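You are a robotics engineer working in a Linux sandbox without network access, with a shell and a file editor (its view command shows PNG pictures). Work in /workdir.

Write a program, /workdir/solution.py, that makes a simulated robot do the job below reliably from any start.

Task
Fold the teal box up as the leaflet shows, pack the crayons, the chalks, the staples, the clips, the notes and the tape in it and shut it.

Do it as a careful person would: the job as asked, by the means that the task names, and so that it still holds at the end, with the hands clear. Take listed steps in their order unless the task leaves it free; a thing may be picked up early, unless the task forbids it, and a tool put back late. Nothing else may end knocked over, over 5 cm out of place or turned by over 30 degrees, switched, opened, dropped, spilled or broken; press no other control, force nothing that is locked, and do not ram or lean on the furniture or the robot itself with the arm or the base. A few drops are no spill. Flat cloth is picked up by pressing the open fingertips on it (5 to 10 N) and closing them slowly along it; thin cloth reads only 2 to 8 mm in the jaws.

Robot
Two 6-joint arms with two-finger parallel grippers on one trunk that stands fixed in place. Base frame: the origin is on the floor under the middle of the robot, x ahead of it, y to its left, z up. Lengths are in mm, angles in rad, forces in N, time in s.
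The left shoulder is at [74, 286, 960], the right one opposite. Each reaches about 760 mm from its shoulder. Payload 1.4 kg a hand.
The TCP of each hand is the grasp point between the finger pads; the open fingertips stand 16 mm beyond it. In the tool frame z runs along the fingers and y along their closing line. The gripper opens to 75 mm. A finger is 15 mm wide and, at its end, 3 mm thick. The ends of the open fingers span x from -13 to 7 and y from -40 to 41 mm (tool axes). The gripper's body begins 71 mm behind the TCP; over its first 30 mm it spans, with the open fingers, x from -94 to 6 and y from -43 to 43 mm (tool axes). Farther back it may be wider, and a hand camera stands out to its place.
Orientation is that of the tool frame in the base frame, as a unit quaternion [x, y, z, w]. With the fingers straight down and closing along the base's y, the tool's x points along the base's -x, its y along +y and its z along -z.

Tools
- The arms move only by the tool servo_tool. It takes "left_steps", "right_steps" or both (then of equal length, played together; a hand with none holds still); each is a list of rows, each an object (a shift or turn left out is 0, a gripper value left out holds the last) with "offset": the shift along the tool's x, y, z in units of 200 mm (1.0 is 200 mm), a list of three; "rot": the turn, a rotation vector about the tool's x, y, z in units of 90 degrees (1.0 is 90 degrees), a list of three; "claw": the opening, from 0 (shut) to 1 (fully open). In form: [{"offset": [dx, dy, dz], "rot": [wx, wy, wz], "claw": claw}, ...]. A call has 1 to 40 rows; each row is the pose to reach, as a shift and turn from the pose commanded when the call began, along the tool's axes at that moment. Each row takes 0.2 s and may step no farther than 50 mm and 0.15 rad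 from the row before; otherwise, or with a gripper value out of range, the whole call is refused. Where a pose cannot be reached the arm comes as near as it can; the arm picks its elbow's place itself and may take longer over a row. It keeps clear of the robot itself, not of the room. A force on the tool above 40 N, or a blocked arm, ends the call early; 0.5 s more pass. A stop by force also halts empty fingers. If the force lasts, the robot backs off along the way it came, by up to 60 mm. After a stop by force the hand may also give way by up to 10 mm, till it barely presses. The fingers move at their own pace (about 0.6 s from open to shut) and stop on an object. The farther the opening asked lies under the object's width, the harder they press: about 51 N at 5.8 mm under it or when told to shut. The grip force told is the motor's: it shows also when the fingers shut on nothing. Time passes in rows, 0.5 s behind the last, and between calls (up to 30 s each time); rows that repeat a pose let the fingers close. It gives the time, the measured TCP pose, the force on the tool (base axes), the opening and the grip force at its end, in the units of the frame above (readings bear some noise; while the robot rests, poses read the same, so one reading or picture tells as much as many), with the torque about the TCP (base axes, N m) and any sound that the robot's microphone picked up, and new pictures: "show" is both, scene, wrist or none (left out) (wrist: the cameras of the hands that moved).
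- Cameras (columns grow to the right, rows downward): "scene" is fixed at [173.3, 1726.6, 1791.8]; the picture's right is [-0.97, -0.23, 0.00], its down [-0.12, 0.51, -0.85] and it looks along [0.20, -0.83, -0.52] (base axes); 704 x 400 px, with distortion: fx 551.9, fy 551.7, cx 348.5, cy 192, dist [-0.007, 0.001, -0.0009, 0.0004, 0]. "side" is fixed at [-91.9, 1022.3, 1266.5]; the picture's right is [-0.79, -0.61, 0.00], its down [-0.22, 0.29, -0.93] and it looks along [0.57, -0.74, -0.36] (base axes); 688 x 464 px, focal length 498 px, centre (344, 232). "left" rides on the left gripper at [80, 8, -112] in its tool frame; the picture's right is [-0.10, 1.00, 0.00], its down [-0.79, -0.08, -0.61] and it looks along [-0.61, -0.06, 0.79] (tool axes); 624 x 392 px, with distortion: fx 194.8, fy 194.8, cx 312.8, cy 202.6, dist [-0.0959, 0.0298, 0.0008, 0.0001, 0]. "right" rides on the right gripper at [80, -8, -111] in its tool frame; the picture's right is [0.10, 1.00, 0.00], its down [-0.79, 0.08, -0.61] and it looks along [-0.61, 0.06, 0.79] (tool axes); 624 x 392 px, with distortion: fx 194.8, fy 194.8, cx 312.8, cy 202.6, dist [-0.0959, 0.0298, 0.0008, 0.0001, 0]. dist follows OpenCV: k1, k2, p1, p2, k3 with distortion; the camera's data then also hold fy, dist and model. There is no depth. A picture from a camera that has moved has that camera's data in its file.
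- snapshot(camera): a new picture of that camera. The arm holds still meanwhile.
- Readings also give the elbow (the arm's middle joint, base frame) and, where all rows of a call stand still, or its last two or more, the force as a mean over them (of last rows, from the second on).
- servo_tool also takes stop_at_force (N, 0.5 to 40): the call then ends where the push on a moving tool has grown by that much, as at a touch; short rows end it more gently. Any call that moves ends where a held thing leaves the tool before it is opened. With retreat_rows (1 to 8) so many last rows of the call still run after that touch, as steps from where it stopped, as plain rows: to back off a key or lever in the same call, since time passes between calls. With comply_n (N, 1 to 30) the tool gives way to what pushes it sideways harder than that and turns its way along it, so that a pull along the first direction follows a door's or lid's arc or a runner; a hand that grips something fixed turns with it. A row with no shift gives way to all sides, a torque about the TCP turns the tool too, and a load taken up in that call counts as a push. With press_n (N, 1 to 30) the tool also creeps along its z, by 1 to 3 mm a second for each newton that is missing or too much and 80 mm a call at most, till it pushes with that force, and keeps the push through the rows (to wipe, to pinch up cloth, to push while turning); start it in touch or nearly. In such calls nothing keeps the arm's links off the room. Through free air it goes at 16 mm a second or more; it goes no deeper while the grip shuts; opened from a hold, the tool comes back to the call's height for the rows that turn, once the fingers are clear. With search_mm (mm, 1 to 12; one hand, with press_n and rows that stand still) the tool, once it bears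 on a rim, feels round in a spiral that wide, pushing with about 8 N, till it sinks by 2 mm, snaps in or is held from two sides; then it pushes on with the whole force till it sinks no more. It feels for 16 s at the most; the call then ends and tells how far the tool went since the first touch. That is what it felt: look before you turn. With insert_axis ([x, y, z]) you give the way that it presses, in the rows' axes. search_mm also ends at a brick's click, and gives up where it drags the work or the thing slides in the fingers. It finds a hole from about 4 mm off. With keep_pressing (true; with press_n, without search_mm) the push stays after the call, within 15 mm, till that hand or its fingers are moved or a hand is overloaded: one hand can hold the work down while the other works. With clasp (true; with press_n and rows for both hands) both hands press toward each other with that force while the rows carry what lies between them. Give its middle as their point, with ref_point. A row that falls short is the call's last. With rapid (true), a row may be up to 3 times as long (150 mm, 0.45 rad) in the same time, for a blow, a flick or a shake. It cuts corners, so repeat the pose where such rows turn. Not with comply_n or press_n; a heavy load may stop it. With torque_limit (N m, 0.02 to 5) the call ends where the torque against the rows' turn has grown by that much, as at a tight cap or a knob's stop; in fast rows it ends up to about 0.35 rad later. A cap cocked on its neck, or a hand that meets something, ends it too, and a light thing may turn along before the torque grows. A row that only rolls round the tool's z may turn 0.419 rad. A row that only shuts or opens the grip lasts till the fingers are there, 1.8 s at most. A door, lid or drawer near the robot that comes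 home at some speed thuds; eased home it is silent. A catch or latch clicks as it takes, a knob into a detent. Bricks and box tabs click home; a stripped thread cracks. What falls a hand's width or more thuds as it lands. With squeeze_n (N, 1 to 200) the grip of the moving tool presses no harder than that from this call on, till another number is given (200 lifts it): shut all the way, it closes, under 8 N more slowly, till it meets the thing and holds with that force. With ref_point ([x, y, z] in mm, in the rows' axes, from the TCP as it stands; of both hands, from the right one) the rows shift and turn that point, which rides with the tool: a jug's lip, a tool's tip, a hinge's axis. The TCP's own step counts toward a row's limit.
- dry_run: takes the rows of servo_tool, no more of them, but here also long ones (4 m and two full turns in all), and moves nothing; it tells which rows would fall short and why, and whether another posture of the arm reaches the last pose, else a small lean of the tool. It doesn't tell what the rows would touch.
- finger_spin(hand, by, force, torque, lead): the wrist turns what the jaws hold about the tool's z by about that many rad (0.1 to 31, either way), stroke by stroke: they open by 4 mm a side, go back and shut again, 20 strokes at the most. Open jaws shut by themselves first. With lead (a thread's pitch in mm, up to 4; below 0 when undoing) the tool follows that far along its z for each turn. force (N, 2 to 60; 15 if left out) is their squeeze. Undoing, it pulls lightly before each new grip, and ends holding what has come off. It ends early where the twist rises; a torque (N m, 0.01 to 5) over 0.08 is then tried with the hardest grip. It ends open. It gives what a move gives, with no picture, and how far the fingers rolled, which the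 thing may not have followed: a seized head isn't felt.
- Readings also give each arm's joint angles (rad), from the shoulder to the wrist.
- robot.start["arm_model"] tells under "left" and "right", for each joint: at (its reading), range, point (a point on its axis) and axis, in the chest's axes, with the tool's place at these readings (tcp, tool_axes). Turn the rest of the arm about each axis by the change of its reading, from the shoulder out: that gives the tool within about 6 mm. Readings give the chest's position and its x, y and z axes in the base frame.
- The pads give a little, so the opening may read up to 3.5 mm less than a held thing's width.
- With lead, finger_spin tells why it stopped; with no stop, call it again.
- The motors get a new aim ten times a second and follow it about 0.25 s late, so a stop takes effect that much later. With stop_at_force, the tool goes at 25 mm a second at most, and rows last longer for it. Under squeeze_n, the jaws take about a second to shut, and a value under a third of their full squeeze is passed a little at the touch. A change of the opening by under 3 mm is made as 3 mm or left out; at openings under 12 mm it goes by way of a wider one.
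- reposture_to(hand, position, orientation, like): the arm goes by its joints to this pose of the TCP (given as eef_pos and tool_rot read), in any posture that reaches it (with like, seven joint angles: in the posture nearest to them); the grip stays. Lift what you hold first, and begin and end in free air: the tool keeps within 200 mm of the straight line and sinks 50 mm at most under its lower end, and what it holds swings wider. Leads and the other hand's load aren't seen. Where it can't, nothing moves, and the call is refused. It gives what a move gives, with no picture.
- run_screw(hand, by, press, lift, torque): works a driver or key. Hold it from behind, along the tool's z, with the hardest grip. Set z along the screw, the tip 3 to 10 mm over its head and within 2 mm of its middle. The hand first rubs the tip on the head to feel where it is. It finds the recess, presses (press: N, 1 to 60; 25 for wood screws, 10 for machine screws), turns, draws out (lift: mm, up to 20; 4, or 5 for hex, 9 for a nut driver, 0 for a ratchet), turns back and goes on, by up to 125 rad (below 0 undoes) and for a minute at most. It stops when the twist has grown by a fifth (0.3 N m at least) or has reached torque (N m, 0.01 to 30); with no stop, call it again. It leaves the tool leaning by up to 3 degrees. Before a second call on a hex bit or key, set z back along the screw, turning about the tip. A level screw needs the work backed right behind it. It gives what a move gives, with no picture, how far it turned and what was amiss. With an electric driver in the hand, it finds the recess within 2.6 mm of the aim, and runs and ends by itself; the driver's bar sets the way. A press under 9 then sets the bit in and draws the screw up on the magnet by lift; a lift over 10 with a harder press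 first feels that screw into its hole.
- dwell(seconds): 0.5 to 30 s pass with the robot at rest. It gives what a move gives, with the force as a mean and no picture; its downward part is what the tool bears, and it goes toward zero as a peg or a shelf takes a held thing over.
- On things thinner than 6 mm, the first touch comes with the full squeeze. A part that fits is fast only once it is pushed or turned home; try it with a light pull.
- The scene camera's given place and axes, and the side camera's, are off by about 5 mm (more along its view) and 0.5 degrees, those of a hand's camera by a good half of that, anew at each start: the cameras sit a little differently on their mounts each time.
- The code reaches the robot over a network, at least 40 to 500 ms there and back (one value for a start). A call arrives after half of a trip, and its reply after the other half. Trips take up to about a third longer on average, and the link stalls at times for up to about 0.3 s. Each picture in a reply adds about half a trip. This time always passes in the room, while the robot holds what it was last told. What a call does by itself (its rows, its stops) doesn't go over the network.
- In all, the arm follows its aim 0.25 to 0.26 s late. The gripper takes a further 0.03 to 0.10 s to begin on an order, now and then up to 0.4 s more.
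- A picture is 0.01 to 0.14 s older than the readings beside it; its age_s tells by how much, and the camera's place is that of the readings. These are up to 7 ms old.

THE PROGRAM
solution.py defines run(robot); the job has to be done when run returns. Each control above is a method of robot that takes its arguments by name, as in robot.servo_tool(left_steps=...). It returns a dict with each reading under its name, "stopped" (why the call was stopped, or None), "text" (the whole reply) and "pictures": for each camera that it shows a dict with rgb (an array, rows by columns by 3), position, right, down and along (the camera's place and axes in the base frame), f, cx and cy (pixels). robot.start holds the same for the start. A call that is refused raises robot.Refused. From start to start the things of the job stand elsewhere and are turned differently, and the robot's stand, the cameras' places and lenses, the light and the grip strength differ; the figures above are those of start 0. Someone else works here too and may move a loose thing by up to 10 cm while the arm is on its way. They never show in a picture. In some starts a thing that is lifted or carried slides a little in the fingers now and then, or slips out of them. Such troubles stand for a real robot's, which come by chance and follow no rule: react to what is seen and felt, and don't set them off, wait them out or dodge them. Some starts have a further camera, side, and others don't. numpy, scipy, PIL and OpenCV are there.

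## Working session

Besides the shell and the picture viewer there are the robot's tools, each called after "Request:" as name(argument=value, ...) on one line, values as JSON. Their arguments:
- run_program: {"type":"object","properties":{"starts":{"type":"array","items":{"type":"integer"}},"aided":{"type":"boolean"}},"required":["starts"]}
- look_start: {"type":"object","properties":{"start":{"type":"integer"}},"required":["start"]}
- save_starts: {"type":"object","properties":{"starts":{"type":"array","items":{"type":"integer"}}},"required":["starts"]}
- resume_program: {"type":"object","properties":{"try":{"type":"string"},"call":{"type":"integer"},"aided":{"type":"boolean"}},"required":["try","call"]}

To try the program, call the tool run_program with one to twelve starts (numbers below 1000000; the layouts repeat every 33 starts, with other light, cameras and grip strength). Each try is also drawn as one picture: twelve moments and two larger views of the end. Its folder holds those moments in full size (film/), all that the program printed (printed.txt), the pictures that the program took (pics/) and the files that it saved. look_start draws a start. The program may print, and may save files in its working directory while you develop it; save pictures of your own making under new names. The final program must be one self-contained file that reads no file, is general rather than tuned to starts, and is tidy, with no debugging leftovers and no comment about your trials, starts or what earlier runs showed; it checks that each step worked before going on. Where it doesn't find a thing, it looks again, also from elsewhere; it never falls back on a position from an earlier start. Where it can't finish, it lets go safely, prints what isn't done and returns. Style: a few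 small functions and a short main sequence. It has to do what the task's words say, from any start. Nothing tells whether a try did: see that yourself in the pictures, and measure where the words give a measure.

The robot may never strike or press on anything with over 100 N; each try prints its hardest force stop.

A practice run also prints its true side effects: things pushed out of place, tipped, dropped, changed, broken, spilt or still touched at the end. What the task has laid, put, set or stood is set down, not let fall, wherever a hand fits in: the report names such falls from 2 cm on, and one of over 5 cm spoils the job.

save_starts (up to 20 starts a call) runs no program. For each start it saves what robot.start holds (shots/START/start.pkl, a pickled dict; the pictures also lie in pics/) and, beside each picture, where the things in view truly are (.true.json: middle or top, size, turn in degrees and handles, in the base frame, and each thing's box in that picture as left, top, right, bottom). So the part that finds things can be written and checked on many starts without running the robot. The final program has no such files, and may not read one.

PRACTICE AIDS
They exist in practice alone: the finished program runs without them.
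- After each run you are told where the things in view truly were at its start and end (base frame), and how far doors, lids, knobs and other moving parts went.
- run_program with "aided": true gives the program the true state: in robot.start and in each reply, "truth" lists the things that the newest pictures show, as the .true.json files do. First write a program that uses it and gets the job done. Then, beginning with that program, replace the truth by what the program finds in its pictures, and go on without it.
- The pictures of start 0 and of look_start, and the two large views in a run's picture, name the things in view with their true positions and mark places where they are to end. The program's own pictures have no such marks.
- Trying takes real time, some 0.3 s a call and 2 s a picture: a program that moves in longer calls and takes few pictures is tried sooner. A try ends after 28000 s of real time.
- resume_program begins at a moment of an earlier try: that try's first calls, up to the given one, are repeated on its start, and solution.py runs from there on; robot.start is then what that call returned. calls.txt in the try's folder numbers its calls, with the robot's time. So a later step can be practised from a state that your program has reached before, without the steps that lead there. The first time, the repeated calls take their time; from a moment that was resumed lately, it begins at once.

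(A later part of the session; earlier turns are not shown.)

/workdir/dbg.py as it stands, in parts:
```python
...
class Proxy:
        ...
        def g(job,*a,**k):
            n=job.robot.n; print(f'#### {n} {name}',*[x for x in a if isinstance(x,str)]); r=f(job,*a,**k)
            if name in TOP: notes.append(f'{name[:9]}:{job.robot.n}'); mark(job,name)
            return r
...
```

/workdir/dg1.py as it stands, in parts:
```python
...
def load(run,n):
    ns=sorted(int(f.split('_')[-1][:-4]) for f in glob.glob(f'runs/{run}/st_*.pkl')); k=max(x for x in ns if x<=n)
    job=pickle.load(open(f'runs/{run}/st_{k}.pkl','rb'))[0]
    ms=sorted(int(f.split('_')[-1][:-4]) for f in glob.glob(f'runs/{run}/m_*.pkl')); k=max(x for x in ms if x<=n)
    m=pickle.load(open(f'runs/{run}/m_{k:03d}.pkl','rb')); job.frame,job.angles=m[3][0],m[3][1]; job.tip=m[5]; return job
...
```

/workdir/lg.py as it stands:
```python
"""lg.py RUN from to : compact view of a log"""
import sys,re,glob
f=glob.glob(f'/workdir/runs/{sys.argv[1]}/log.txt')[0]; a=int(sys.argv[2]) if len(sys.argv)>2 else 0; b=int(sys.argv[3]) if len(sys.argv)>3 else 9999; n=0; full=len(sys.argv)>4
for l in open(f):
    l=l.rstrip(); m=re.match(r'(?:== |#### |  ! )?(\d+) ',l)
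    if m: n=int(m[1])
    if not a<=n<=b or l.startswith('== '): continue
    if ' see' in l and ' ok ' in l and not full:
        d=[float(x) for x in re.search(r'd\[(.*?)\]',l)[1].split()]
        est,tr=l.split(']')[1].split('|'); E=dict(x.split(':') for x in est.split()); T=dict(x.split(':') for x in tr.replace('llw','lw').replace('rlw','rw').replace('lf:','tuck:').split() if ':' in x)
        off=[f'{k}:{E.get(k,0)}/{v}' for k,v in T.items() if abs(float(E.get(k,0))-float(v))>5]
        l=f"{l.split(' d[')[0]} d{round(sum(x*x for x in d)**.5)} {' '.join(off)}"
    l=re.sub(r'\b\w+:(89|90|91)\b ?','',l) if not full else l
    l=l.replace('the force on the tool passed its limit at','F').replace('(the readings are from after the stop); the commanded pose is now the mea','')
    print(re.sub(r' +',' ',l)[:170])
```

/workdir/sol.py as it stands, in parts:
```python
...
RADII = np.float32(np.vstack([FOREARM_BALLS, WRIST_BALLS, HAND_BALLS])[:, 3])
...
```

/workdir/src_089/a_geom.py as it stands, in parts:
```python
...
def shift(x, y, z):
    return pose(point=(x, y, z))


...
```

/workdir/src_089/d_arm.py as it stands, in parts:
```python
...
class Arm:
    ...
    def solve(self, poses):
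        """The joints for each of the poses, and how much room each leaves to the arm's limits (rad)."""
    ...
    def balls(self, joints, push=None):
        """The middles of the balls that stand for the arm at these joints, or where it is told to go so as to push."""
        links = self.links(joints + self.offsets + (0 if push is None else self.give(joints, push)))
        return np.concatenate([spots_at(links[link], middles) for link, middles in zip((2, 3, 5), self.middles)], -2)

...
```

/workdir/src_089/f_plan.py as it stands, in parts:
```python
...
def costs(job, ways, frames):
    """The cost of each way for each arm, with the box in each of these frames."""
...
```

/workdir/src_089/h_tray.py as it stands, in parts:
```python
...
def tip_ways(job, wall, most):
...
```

```bash
cd /workdir; export OMP_NUM_THREADS=1 OPENBLAS_NUM_THREADS=1; cat > t4.py <<'E'
from dg1 import *
for run,n in (('089_start1',337),('089_start14',303)):
    job=load(run,n); w=tip_ways(job,'front wall',70); t=costs(job,w,job.frame[None])[0]; a,k=np.unravel_index(t.argmin(),t.shape); arm=job.arms[a]; g=job.frame@w.options[k]
    print(run,t.min(),g[:3,2],g[:3,0])
    for P in (g,g@shift(0,0,-45),shift(0,0,25)@g@shift(0,0,-45),shift(0,0,45)@g@shift(0,0,-45)):
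        q,room=arm.solve(P[None]); print(' q',np.degrees(q[0]),'room',arm.room(P[None])); 
    print(np.c_[arm.balls(q[0]),RADII].round().astype(int).tolist()); print(np.degrees(arm.low),np.degrees(arm.high))
E
python3 t4.py; sed -n 352,356p runs/089_start1/calls.txt; python3 lg.py 089_start1 345 362 full | cut -c1-220
```

```text
089_start1 5.259516262337099 [ 0.1 -0.6 -0.8] [-0.1  0.8 -0.6]
 q [-10.1  38.8 109.2  34.2  48.6 -92. ] room [0.5]
 q [-14.8  35.1 105.8  45.4  48.8 -98.1] room [0.3]
 q [-14.8  32.  104.   50.2  48.8 -98.1] room [0.3]
 q [-14.8  29.8 102.2  54.2  48.8 -98.1] room [0.3]
[[270, 354, 1155, 30], [347, 374, 1112, 36], [415, 391, 1075, 46], [420, 392, 1056, 46], [480, 408, 996, 33], [412, 377, 989, 35], [418, 345, 948, 32], [397, 462, 885, 14], [475, 305, 954, 15], [376, 288, 954, 15], [462, 367, 897, 12], [368, 351, 897, 12], [405, 419, 914, 14], [424, 306, 880, 32], [423, 309, 838, 30]]
[-148.  -88.    2.  -88.    2. -118.] [173. 118. 175.  88. 178. 118.]
089_start14 7.161213212034459 [ 0.1 -0.6 -0.8] [-0.1  0.7 -0.6]
 q [-10.4  43.7 100.4  45.   49.2 -94.9] room [0.4]
 q [ -14.7   41.    95.9   55.8   49.8 -100.5] room [0.3]
 q [ -14.7   38.2   94.2   60.4   49.8 -100.5] room [0.3]
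 q [ -14.7   36.2   92.3   64.2   49.8 -100.5] room [0.3]
[[292, 367, 1145, 30], [370, 390, 1108, 36], [440, 410, 1075, 46], [443, 411, 1055, 46], [497, 427, 990, 33], [430, 394, 990, 35], [433, 361, 948, 32], [412, 479, 886, 14], [490, 321, 952, 15], [391, 306, 957, 15], [476, 383, 895, 12], [381, 368, 900, 12], [420, 435, 914, 14], [435, 322, 881, 32], [433, 325, 838, 30]]
[-148.  -88.    2.  -88.    2. -118.] [173. 118. 175.  88. 178. 118.]
352 869.0 s dwell
353 869.1 s snapshot
354 876.4 s servo_tool
355 877.9 s servo_tool
356 878.8 s servo_tool
 ! 345 ["left hand out of reach, approached as far as the arm can: row 16 (row 16: the arm would meet the robot's body; short by 9.0 mm and 0.087 rad)"]
#### 345 recover
#### 350 fold_front
#### 350 fold_ear left front ear
#### 350 fold_ear right front ear
#### 350 raise_wall front wall
#### 350 lock_wall
#### 350 roll_flap
 left arrange 148 -> [395. 309. 130.] [16. 0.] hops [(np.int32(0), 10)]
353 seel BAD 0.17/0.09 d[-0. 0. 0.] fw:32 rs:90 rfe:74 rbe:-45 ls:87 lfe:75 lbe:-44 | rs:90 rbe:-45 rfe:86 bw:5 fw:31 wt:1 iw:1 box 320,284,741 9 t0
 ! 354 ["left hand out of reach, approached as far as the arm can: row 14 (row 14: the arm would meet the robot's body; short by 13.0 mm and 0.122 rad)"]
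#### 354 recover
362 seel ok 0.70/0.03 d[ 4. -2.6 -3.7] fw:36 rs:91 rfe:74 rbe:-45 ls:86 lfe:75 lbe:-43 | ls:72 lfe:77 lbe:-36 bw:5 fw:31 wt:1 iw:1 llw:9 box 320,284,741 9 t0
 evidence 36 by 18
```

View /workdir/start0/pics/000_side.png

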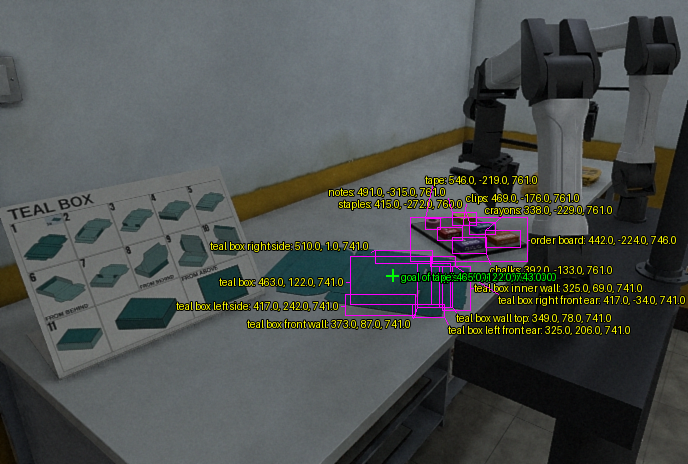

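```bash
cd /workdir && ls && wc -l src/*.py
```

```text
__pycache__
b1.pkl
b1.py
b1a.py
b2.py
bench.py
cache.py
cal1.pkl
cal1.py
cal2.py
cases
cases.py
col.py
cs.py
dbg.py
dg1.py
dg2.py
dry1.py
dry2.py
dry3.pkl
dry3.py
dry4.pkl
dry4.py
dry5.pkl
dry5.py
dry6.py
dry_all.pkl
dv.py
ed.py
ex_ear.py
feas.py
harness.py
kin.py
kin0.py
kp.py
lay.py
lay2.py
lg.py
mis.py
mk.py
mock.py
mockall.py
mont.py
outl.pkl
outl.py
pics
plan.py
runs
sh.py
shots
sol.py
solution.py
src
src_083
src_085
src_086
src_087
src_089
src_old
st1.py
start0
t1.py
t2.py
t3.py
t4.py
tc.py
tmap.py
up.py
v
wrong.py
xl.py
   102 src/a_geom.py
    83 src/b_view.py
   206 src/c_box.py
    54 src/c_things.py
   283 src/d_arm.py
   213 src/e_look.py
    60 src/e_map.py
   268 src/f_plan.py
   116 src/g_fold.py
   205 src/h_tray.py
   150 src/i_pack.py
   166 src/j_lid.py
    78 src/k_main.py
     6 src/z_dev.py
  1990 total
```

```bash
cd /workdir && cat src/a_geom.py src/b_view.py src/c_box.py
```

```text
"""Fold a mailer box up from its flat blank, pack six things in it and shut it.

Lengths are in mm, forces in N and angles in degrees (joints in rad).  The box frame lies on the table under the
middle of the box's floor, with y toward the lid.  The hands' cameras measure the box before and after each step.
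"""
import collections
import contextlib
import itertools
import re

import cv2
import numpy as np
from numpy.linalg import inv, norm
from scipy.ndimage import map_coordinates
from scipy.optimize import least_squares, minimize
from scipy.sparse import coo_matrix
from scipy.sparse.csgraph import dijkstra
from scipy.spatial import ConvexHull, cKDTree
from scipy.spatial.transform import Rotation

X, Y, Z = np.eye(3)
TABLE = 740.0


class Failed(Exception):
    """A step did not work, even when tried again."""


class Stopped(Exception):
    """A move ended early."""


def require(done, trouble):
    if not done:
        raise Failed(trouble)


# ---------------------------------------------------------------- geometry

def rot(vector):
    return cv2.Rodrigues(np.asarray(vector, float))[0]


def rotvec(matrix):
    return Rotation.from_matrix(matrix).as_rotvec()


def pose(matrix=np.eye(3), point=(0, 0, 0)):
    result = np.eye(4)
    result[:3, :3], result[:3, 3] = matrix, point
    return result


def shift(x, y, z):
    return pose(point=(x, y, z))


def turn(axis, angle, about=(0, 0, 0)):
    matrix = rot(np.multiply(axis, np.radians(angle)))
    return pose(matrix, about - matrix @ about)


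def apply(frame, points):
    return np.asarray(points, float) @ frame[:3, :3].T + frame[:3, 3]


def spots_at(poses, points):
    """The points as carried by each of the poses."""
    return np.swapaxes(poses[..., :3, :3] @ np.transpose(points) + poses[..., :3, 3:], -1, -2)


def blend(a, b, part):
    return pose(a[:3, :3] @ rot(rotvec(a[:3, :3].T @ b[:3, :3]) * part), a[:3, 3] + (b[:3, 3] - a[:3, 3]) * part)


def apart(a, b):
    """The distance and the angle between two poses."""
    return norm(a[:3, 3] - b[:3, 3]), np.degrees(norm(rotvec(a[:3, :3].T @ b[:3, :3])))


def on_table(x, y, yaw):
    return shift(x, y, TABLE) @ turn(Z, yaw)


def heading(vector):
    return np.degrees(np.arctan2(vector[1], vector[0]))


def place_of(frame):
    return np.array([frame[0, 3], frame[1, 3], heading(frame[:, 0])])


def wrap(angle):
    return (angle + 180) % 360 - 180


def cos_sin(angle):
    return np.cos(np.radians(angle)), np.sin(np.radians(angle))


def unit(vectors):
    return vectors / np.maximum(norm(vectors, axis=-1, keepdims=True), 1e-9)
# ---------------------------------------------------------------- pictures

class View:
    """A picture with its lens and its camera's pose."""

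    def __init__(self, picture):
        axes = np.array([picture['right'], picture['down'], picture['along']], float).T
        self.pose = pose(Rotation.from_matrix(axes).as_matrix(), picture['position'])
        self.focal = np.array([picture['f'], picture.get('fy', picture['f'])])
        self.centre = np.array([picture['cx'], picture['cy']])
        self.dist = np.array(picture.get('dist', np.zeros(5)), float)
        self.rgb = cv2.GaussianBlur(np.asarray(picture['rgb'], np.float32), (0, 0), 0.8)
        red, green, blue = cv2.split(self.rgb)
        self.tint = green - red
        self.purity = self.tint / (green + red + 8)
        self.teal = (self.purity > 0.22) & (blue > 0.65 * green) & (blue < 1.45 * green)
        self.clear = np.pad(np.ones(np.subtract(self.teal.shape, 6), np.uint8), 3)
        bright = self.rgb.max(2)
        grey = np.ptp(self.rgb, axis=2) <= 0.2 * bright
        white = np.median(self.rgb[grey & (bright >= np.percentile(bright[grey], 70))], 0)
        self.hue, self.colour, self.value = cv2.split(cv2.cvtColor(self.rgb / white, cv2.COLOR_RGB2HSV))

    def project(self, points):
        """Pixels of points given in the camera's frame."""
        flat = np.clip(points[..., :2] / np.maximum(points[..., 2:], 1e-3), -3, 3)
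        x, y = flat[..., 0], flat[..., 1]
        k1, k2, p1, p2, k3 = self.dist
        r = x * x + y * y
        gain = 1 + r * (k1 + r * (k2 + r * k3))
        bent = [x * gain + 2 * p1 * x * y + p2 * (r + 2 * x * x), y * gain + 2 * p2 * x * y + p1 * (r + 2 * y * y)]
        return np.stack(bent, -1) * self.focal + self.centre

    def rays(self, pixels):
        flat = ((np.asarray(pixels, float) - self.centre) / self.focal).reshape(-1, 1, 2)
        flat = cv2.undistortPointsIter(flat, np.eye(3), self.dist, None, None, (cv2.TERM_CRITERIA_COUNT, 12, 0))[:, 0]
        return np.c_[flat, np.ones(len(flat))]

    def on_plane(self, pixels, height):
        """Where the pixels' rays meet a level plane."""
        rays = self.rays(pixels) @ self.pose[:3, :3].T
        return self.pose[:3, 3] + rays * ((height - self.pose[2, 3]) / np.minimum(rays[:, 2:], -1e-3))

    def hide(self, pixels, margin=3):
        """Leave the hull of these pixels out of all measuring."""
        hull = cv2.convexHull(np.int32(pixels))
        cv2.fillConvexPoly(self.clear, hull, 0)
        cv2.polylines(self.clear, [hull], True, 0, 2 * margin)

    def outline(self, points, along, outward):
        """Pixels of outline points and the outward normals there."""
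        pixels = self.project(points)
        normals = unit(self.project(points + along) - pixels)[:, ::-1] * [1, -1]
        return pixels, normals * np.sign(((self.project(points + outward) - pixels) * normals).sum(1))[:, None]


def sample(image, pixels, order=1):
    return map_coordinates(image, [pixels[..., 1], pixels[..., 0]], order=order, output=np.float32)


def find_edges(image, pixels, normals, reach, gate=None):
    """Seek along each normal where the image falls most steeply; give that pixel and the fall."""
    steps = np.arange(-reach - 1, reach + 1.01, 0.5)
    spots = pixels[:, None] + normals[:, None] * steps[:, None]
    fall = sample(image, spots - normals[:, None]) - sample(image, spots + normals[:, None])
    allowed = 1 if gate is None else gate(spots - 2 * normals[:, None], spots + 2 * normals[:, None])
    best = (fall * allowed * (1 - 0.5 * (steps / reach) ** 2))[:, 2:-2].argmax(1) + 2
    rows = np.arange(len(pixels))
    near = best[:, None] + np.arange(-2, 3)
    weights = np.maximum(fall[rows[:, None], near], 0) ** 3 + 1e-9
    offsets = (steps[near] * weights).sum(1) / weights.sum(1)
    return pixels + normals * offsets[:, None], (fall * allowed)[rows, best]


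def settle(misses, start, slack, scale):
    """Robust least squares on pixel misses, each unknown held near zero within its slack; gives its spread too."""
    x = np.array(start, float)
    for _ in range(3):
        miss = misses(x)
        slopes = np.array([(misses(x + 0.01 * step) - miss) / 0.01 for step in np.eye(len(x))])
        weighted = slopes / (1 + (miss / scale) ** 2) / (2 * scale) ** 2
        spread = inv(weighted @ slopes.T + np.diag(slack ** -2.0))
        x = x - spread @ (weighted @ miss + x / slack ** 2)
    return x, np.sqrt(np.diag(spread))
# ---------------------------------------------------------------- the box and how it is seen

CARD = 3.0


def mirrored(half):
    return half + [(-x, y) for x, y in reversed(half)]


def blank():
    """The panels: name -> parent, outward direction, distance of the hinge, outline."""
    panels = {
        'floor': (None, Y, 0, mirrored([(106.5, -74), (106.5, 74)])),
        'front wall': ('floor', -Y, 74, mirrored([(106.5, -119.1), (106.5, -74)])),
        'wall top': ('front wall', -Y, 119.1, mirrored([(103.9, -125.9), (103.9, -119.1)])),
        'inner wall': ('wall top', -Y, 125.9, mirrored(
            [(42, -169), (42, -172), (77, -172), (77, -169), (101.3, -169), (103.7, -125.9)])),
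        'back wall': ('floor', Y, 74, mirrored([(106.5, 74), (106.5, 118.8)])),
        'lid': ('back wall', Y, 118.8, mirrored([(102.3, 118.8), (102.3, 257)])),
        'tuck': ('lid', Y, 257, mirrored([(97.8, 257), (85.4, 294.1)]))}
    right = {
        'side': ('floor', X, 106.5, [(106.5, -70.7), (152, -70.7), (152, 70.7), (106.5, 70.7)]),
        'front ear': ('side', -Y, 70.7, [(109.5, -70.7), (109.5, -129.4), (140, -129.4), (150, -109.7), (150, -70.7)]),
        'back ear': ('side', Y, 70.7, [(150, 70.7), (150, 103.6), (140, 123.3), (109.5, 123.3), (109.5, 70.7)]),
        'wing': ('lid', X, 102.3, [(102.3, 126), (112, 130.5), (121, 137), (130.5, 149.5), (139.2, 166.8),
                                   (139.2, 236), (102.3, 251.2)])}
    for side, sign in (('right ', 1), ('left ', -1)):
        for name, (parent, outward, hinge, outline) in right.items():
            panels[side + name] = (side + parent if parent == 'side' else parent, outward * [sign, 1, 1], hinge,
                                   [(sign * x, y) for x, y in outline[::sign]])
    return panels


PANELS = blank()
NAMES = list(PANELS)
SIDES = ['left side', 'right side']
HINGES = np.array([outward * distance + Z * CARD / 2 for _, outward, distance, _ in PANELS.values()])
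HINGE_AXES = np.array([np.cross(outward, Z) for _, outward, _, _ in PANELS.values()])
SLOTS = [[(x, -70), (x, -65), (x + 36.5, -65), (x + 36.5, -70)] for x in (-77.5, 41)]


def panel_map():
    """Which panel lies where in the flat blank, in cells of a quarter millimetre."""
    cells = np.full((2000, 1300), 255, np.uint8)
    for index, outline in [*enumerate(panel[3] for panel in PANELS.values()), *((255, slot) for slot in SLOTS)]:
        cv2.fillPoly(cells, [np.int32((np.add(outline, [162, 190]) * 4).round())], index)
    return cells


def rim_points():
    """Points along the panels' rims in the flat blank: their panels, places and directions."""
    found = []
    for index, outline in [*enumerate(panel[3] for panel in PANELS.values()), *((0, slot) for slot in SLOTS)]:
        corners = np.c_[outline, np.full(len(outline), CARD / 2)]
        for a, b in zip(corners, np.roll(corners, -1, 0)):
            count = int(norm(b - a) / 5) if norm(b - a) > 9 else 0
            found += [(index, a + (b - a) * (k + 0.5) / count, unit(b - a)) for k in range(count)]
    return map(np.array, zip(*found))


def owners(points):
    """The panels in which these points of the flat blank lie."""
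    column, row = np.clip(points[..., 0] * 4 + 648.5, 0, 1299), np.clip(points[..., 1] * 4 + 760.5, 0, 1999)
    return PANEL_MAP.take(np.int32(row) * 1300 + np.int32(column))


PANEL_MAP = panel_map()
RIM_PANEL, RIM_POINT, RIM_ALONG = rim_points()
RIM_CREASE = owners(RIM_POINT + np.cross(RIM_ALONG, Z)) < 255


def borne_by(names):
    """The numbers of these panels and of all that hang on them."""
    found = set(names)
    for name, (parent, *_) in PANELS.items():
        found |= {name} if parent in found else set()
    return [NAMES.index(name) for name in found]


def panel_frames(angles):
    """For each panel, the pose that takes it from the flat blank to its place in the box frame."""
    frames = np.tile(np.eye(4), (len(NAMES), 1, 1))
    frames[:, :3, :3] = Rotation.from_rotvec(HINGE_AXES * np.radians([[angles[name]] for name in NAMES])).as_matrix()
    frames[:, :3, 3] = HINGES - carried(frames, HINGES, 0)
    for index, name in enumerate(NAMES[1:], 1):
        frames[index] = frames[NAMES.index(PANELS[name][0])] @ frames[index]
    return frames


def carried(frames, points, weight=1):
    return np.einsum('nij,nj->ni', frames[:, :3, :3], points) + weight * frames[:, :3, 3]


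def cast(frames, rays, panels=range(len(NAMES))):
    """For rays from the frames' origin: the depth at which each meets these panels, and whether on a teal face."""
    back = np.float32(inv(frames[panels]))
    eyes, local = back[:, None, :3, 3:], (back[:, :3, :3] @ np.float32(rays.T))[:, None]
    height = eyes[:, :, 2] - CARD / 2
    reach = (np.sign(height) * np.float32([[1], [0], [-1]]) * CARD / 2 - height) / (local[:, :, 2] + 1e-9)
    spots = np.moveaxis(eyes[:, :, :2] + local[:, :, :2] * reach[:, :, None], 2, -1)
    reach[(owners(spots) != np.reshape(panels, (-1, 1, 1))) | (reach <= 0)] = np.inf
    faces = np.where(abs(height[:, 0]) > CARD / 2, reach[:, 0], np.inf).min(0, initial=np.inf)
    depth = reach.min((0, 1), initial=np.inf)
    return depth, np.isfinite(faces) & (faces == depth)


def visible_rim(view, frames):
    """The rim points where a teal face should be seen to end: panels, places in the blank, pixels, normals."""
    facing = np.sign(inv(frames)[:, 2, 3] - CARD / 2)[RIM_PANEL]
    flat, own = RIM_POINT + np.outer(facing, Z) * CARD / 2, frames[RIM_PANEL]
    points = carried(own, flat)
    pixels, normals = view.outline(points, carried(own, RIM_ALONG, 0), carried(own, np.cross(RIM_ALONG, Z), 0))
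    depth, inside = cast(frames, view.rays(pixels - 1.5 * normals))
    beyond, outside = cast(frames, view.rays(pixels + normals))
    good = inside & ~outside & (abs(depth - points[:, 2]) < 10) & (points[:, 2] > 30)
    good &= (sample(view.clear, pixels, 0) > 0) & (np.isinf(beyond) | ~RIM_CREASE)
    return RIM_PANEL[good], flat[good], pixels[good], normals[good]


def teal_edges(view, pixels, normals, reach):
    """Seek where the teal ends along each normal; gives that pixel and whether there is such an edge."""
    def gate(inner, outer):
        purity = sample(view.purity, inner)
        return (purity > 0.22) & (sample(view.purity, outer) < 0.7 * purity) & (sample(view.clear, outer, 0) > 0)

    edges, fall = find_edges(view.tint, pixels, normals, reach, gate)
    return edges, fall > 4


def fit_box(view, frame, angles, loose, reaches, pivot, tilt, unknown=()):
    """Fit the box's pose and its loose angles (name -> slack) to the teal edges, but for those of unknown panels.

    Gives the pose, the angles, the spreads of the unknowns and the share of the expected edges that was found.
    """
    def state(x):
        moved = frame @ shift(*(pivot + x[3:6])) @ pose(rot(np.radians(x[:3]))) @ shift(*-pivot)
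        return moved, {**angles, **{name: angles[name] + change for name, change in zip(loose, x[6:])}}

    def frames_of(x):
        moved, bent = state(x)
        return inv(view.pose) @ moved @ panel_frames(bent)

    slack = np.r_[tilt, tilt, 10, 30, 30, 5 * tilt, list(loose.values())]
    x, spread, share = 0 * slack, slack, 0
    for reach in reaches:
        panels, flat, pixels, normals = visible_rim(view, frames_of(x))
        edges, good = teal_edges(view, pixels, normals, reach)
        good &= ~np.isin(panels, borne_by(unknown))
        if good.sum() < 25:
            return frame, angles, slack, 0

        def misses(x):
            return ((view.project(carried(frames_of(x)[panels], flat)) - edges) * normals).sum(1)[good]

        x, spread = settle(misses, x, slack, reach / 4)
        share = (abs(misses(x)) < 1.2).sum() / len(good)
    return *state(x), spread, share


class Coverage:
    """Where a view shows teal, and where neither that nor shadow or print, on a coarse grid."""

    def __init__(self, view, frame, angles, moving=()):
        pixels = np.argwhere(view.clear[::4, ::4])[:, ::-1] * 4
        bright = np.uint8(~view.teal & (view.value > 0.16)) * view.clear
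        _, parts, stats, _ = cv2.connectedComponentsWithStats(cv2.morphologyEx(bright, cv2.MORPH_OPEN, np.ones((9, 9))))
        other = (parts > 0) & (stats[parts, cv2.CC_STAT_AREA] > 3000)
        self.teal, self.other = view.teal[pixels[:, 1], pixels[:, 0]], other[pixels[:, 1], pixels[:, 0]]
        self.teal &= (abs(apply(inv(frame), view.on_plane(pixels, TABLE)) - Y * 60) < [190, 270, 50]).all(1)
        self.rays, self.camera, self.moving = view.rays(pixels), inv(view.pose) @ frame, borne_by(moving)
        self.still = cast(self.camera @ panel_frames(angles), self.rays, np.setdiff1d(range(len(NAMES)), self.moving))

    def mismatch(self, angles):
        """In how many spots teal is missing on the card or shows beside it, and in how many the card is in view."""
        depth, expected = cast(self.camera @ panel_frames(angles), self.rays, self.moving)
        depth, expected = np.minimum(depth, self.still[0]), expected | self.still[1]
        return (expected & self.other | self.teal & np.isinf(depth)).sum(), max(expected.sum(), 1)


def evidence(view, frame, angles, guesses):
    """How well a picture bears out each of these guesses at some of the angles."""
    coverage, scores = Coverage(view, frame, angles, guesses[0]), []
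    for guess in guesses:
        found = teal_edges(view, *visible_rim(view, coverage.camera @ panel_frames({**angles, **guess}))[2:], 2.5)[1]
        scores.append(found.sum() - 0.6 * (~found).sum() - 0.25 * coverage.mismatch({**angles, **guess})[0])
    return np.array(scores)


def search_box(views, angles, places):
    """The place on the table (x, y, yaw), at or near one of those given, where the card covers most teal."""
    rows, columns = np.mgrid[20:2000:56, 20:1300:56].reshape(2, -1)
    owner = PANEL_MAP[rows, columns]
    flat = np.c_[columns / 4 - 162, rows / 4 - 190, 0 * rows + CARD / 2][owner < 255]
    points = carried(panel_frames(angles)[owner[owner < 255]], flat)
    maps = [cv2.GaussianBlur(np.float32(view.teal * 1.3 - 0.3) * view.clear, (0, 0), 2) for view in views]

    def cover(place):
        return sum(sample(image, view.project(apply(inv(view.pose) @ on_table(*place), points))).mean()
                   for view, image in zip(views, maps)) / len(views)

    tries = [minimize(lambda place: -cover(place), start, method='Nelder-Mead',
                      options={'initial_simplex': start + np.vstack([np.zeros(3), np.diag([20, 20, 10])]),
                               'xatol': 0.5, 'fatol': 1})
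             for start in np.array(sorted(places, key=cover)[-6:], float)]
    best = min(tries, key=lambda result: result.fun)
    return best.x, -best.fun
```

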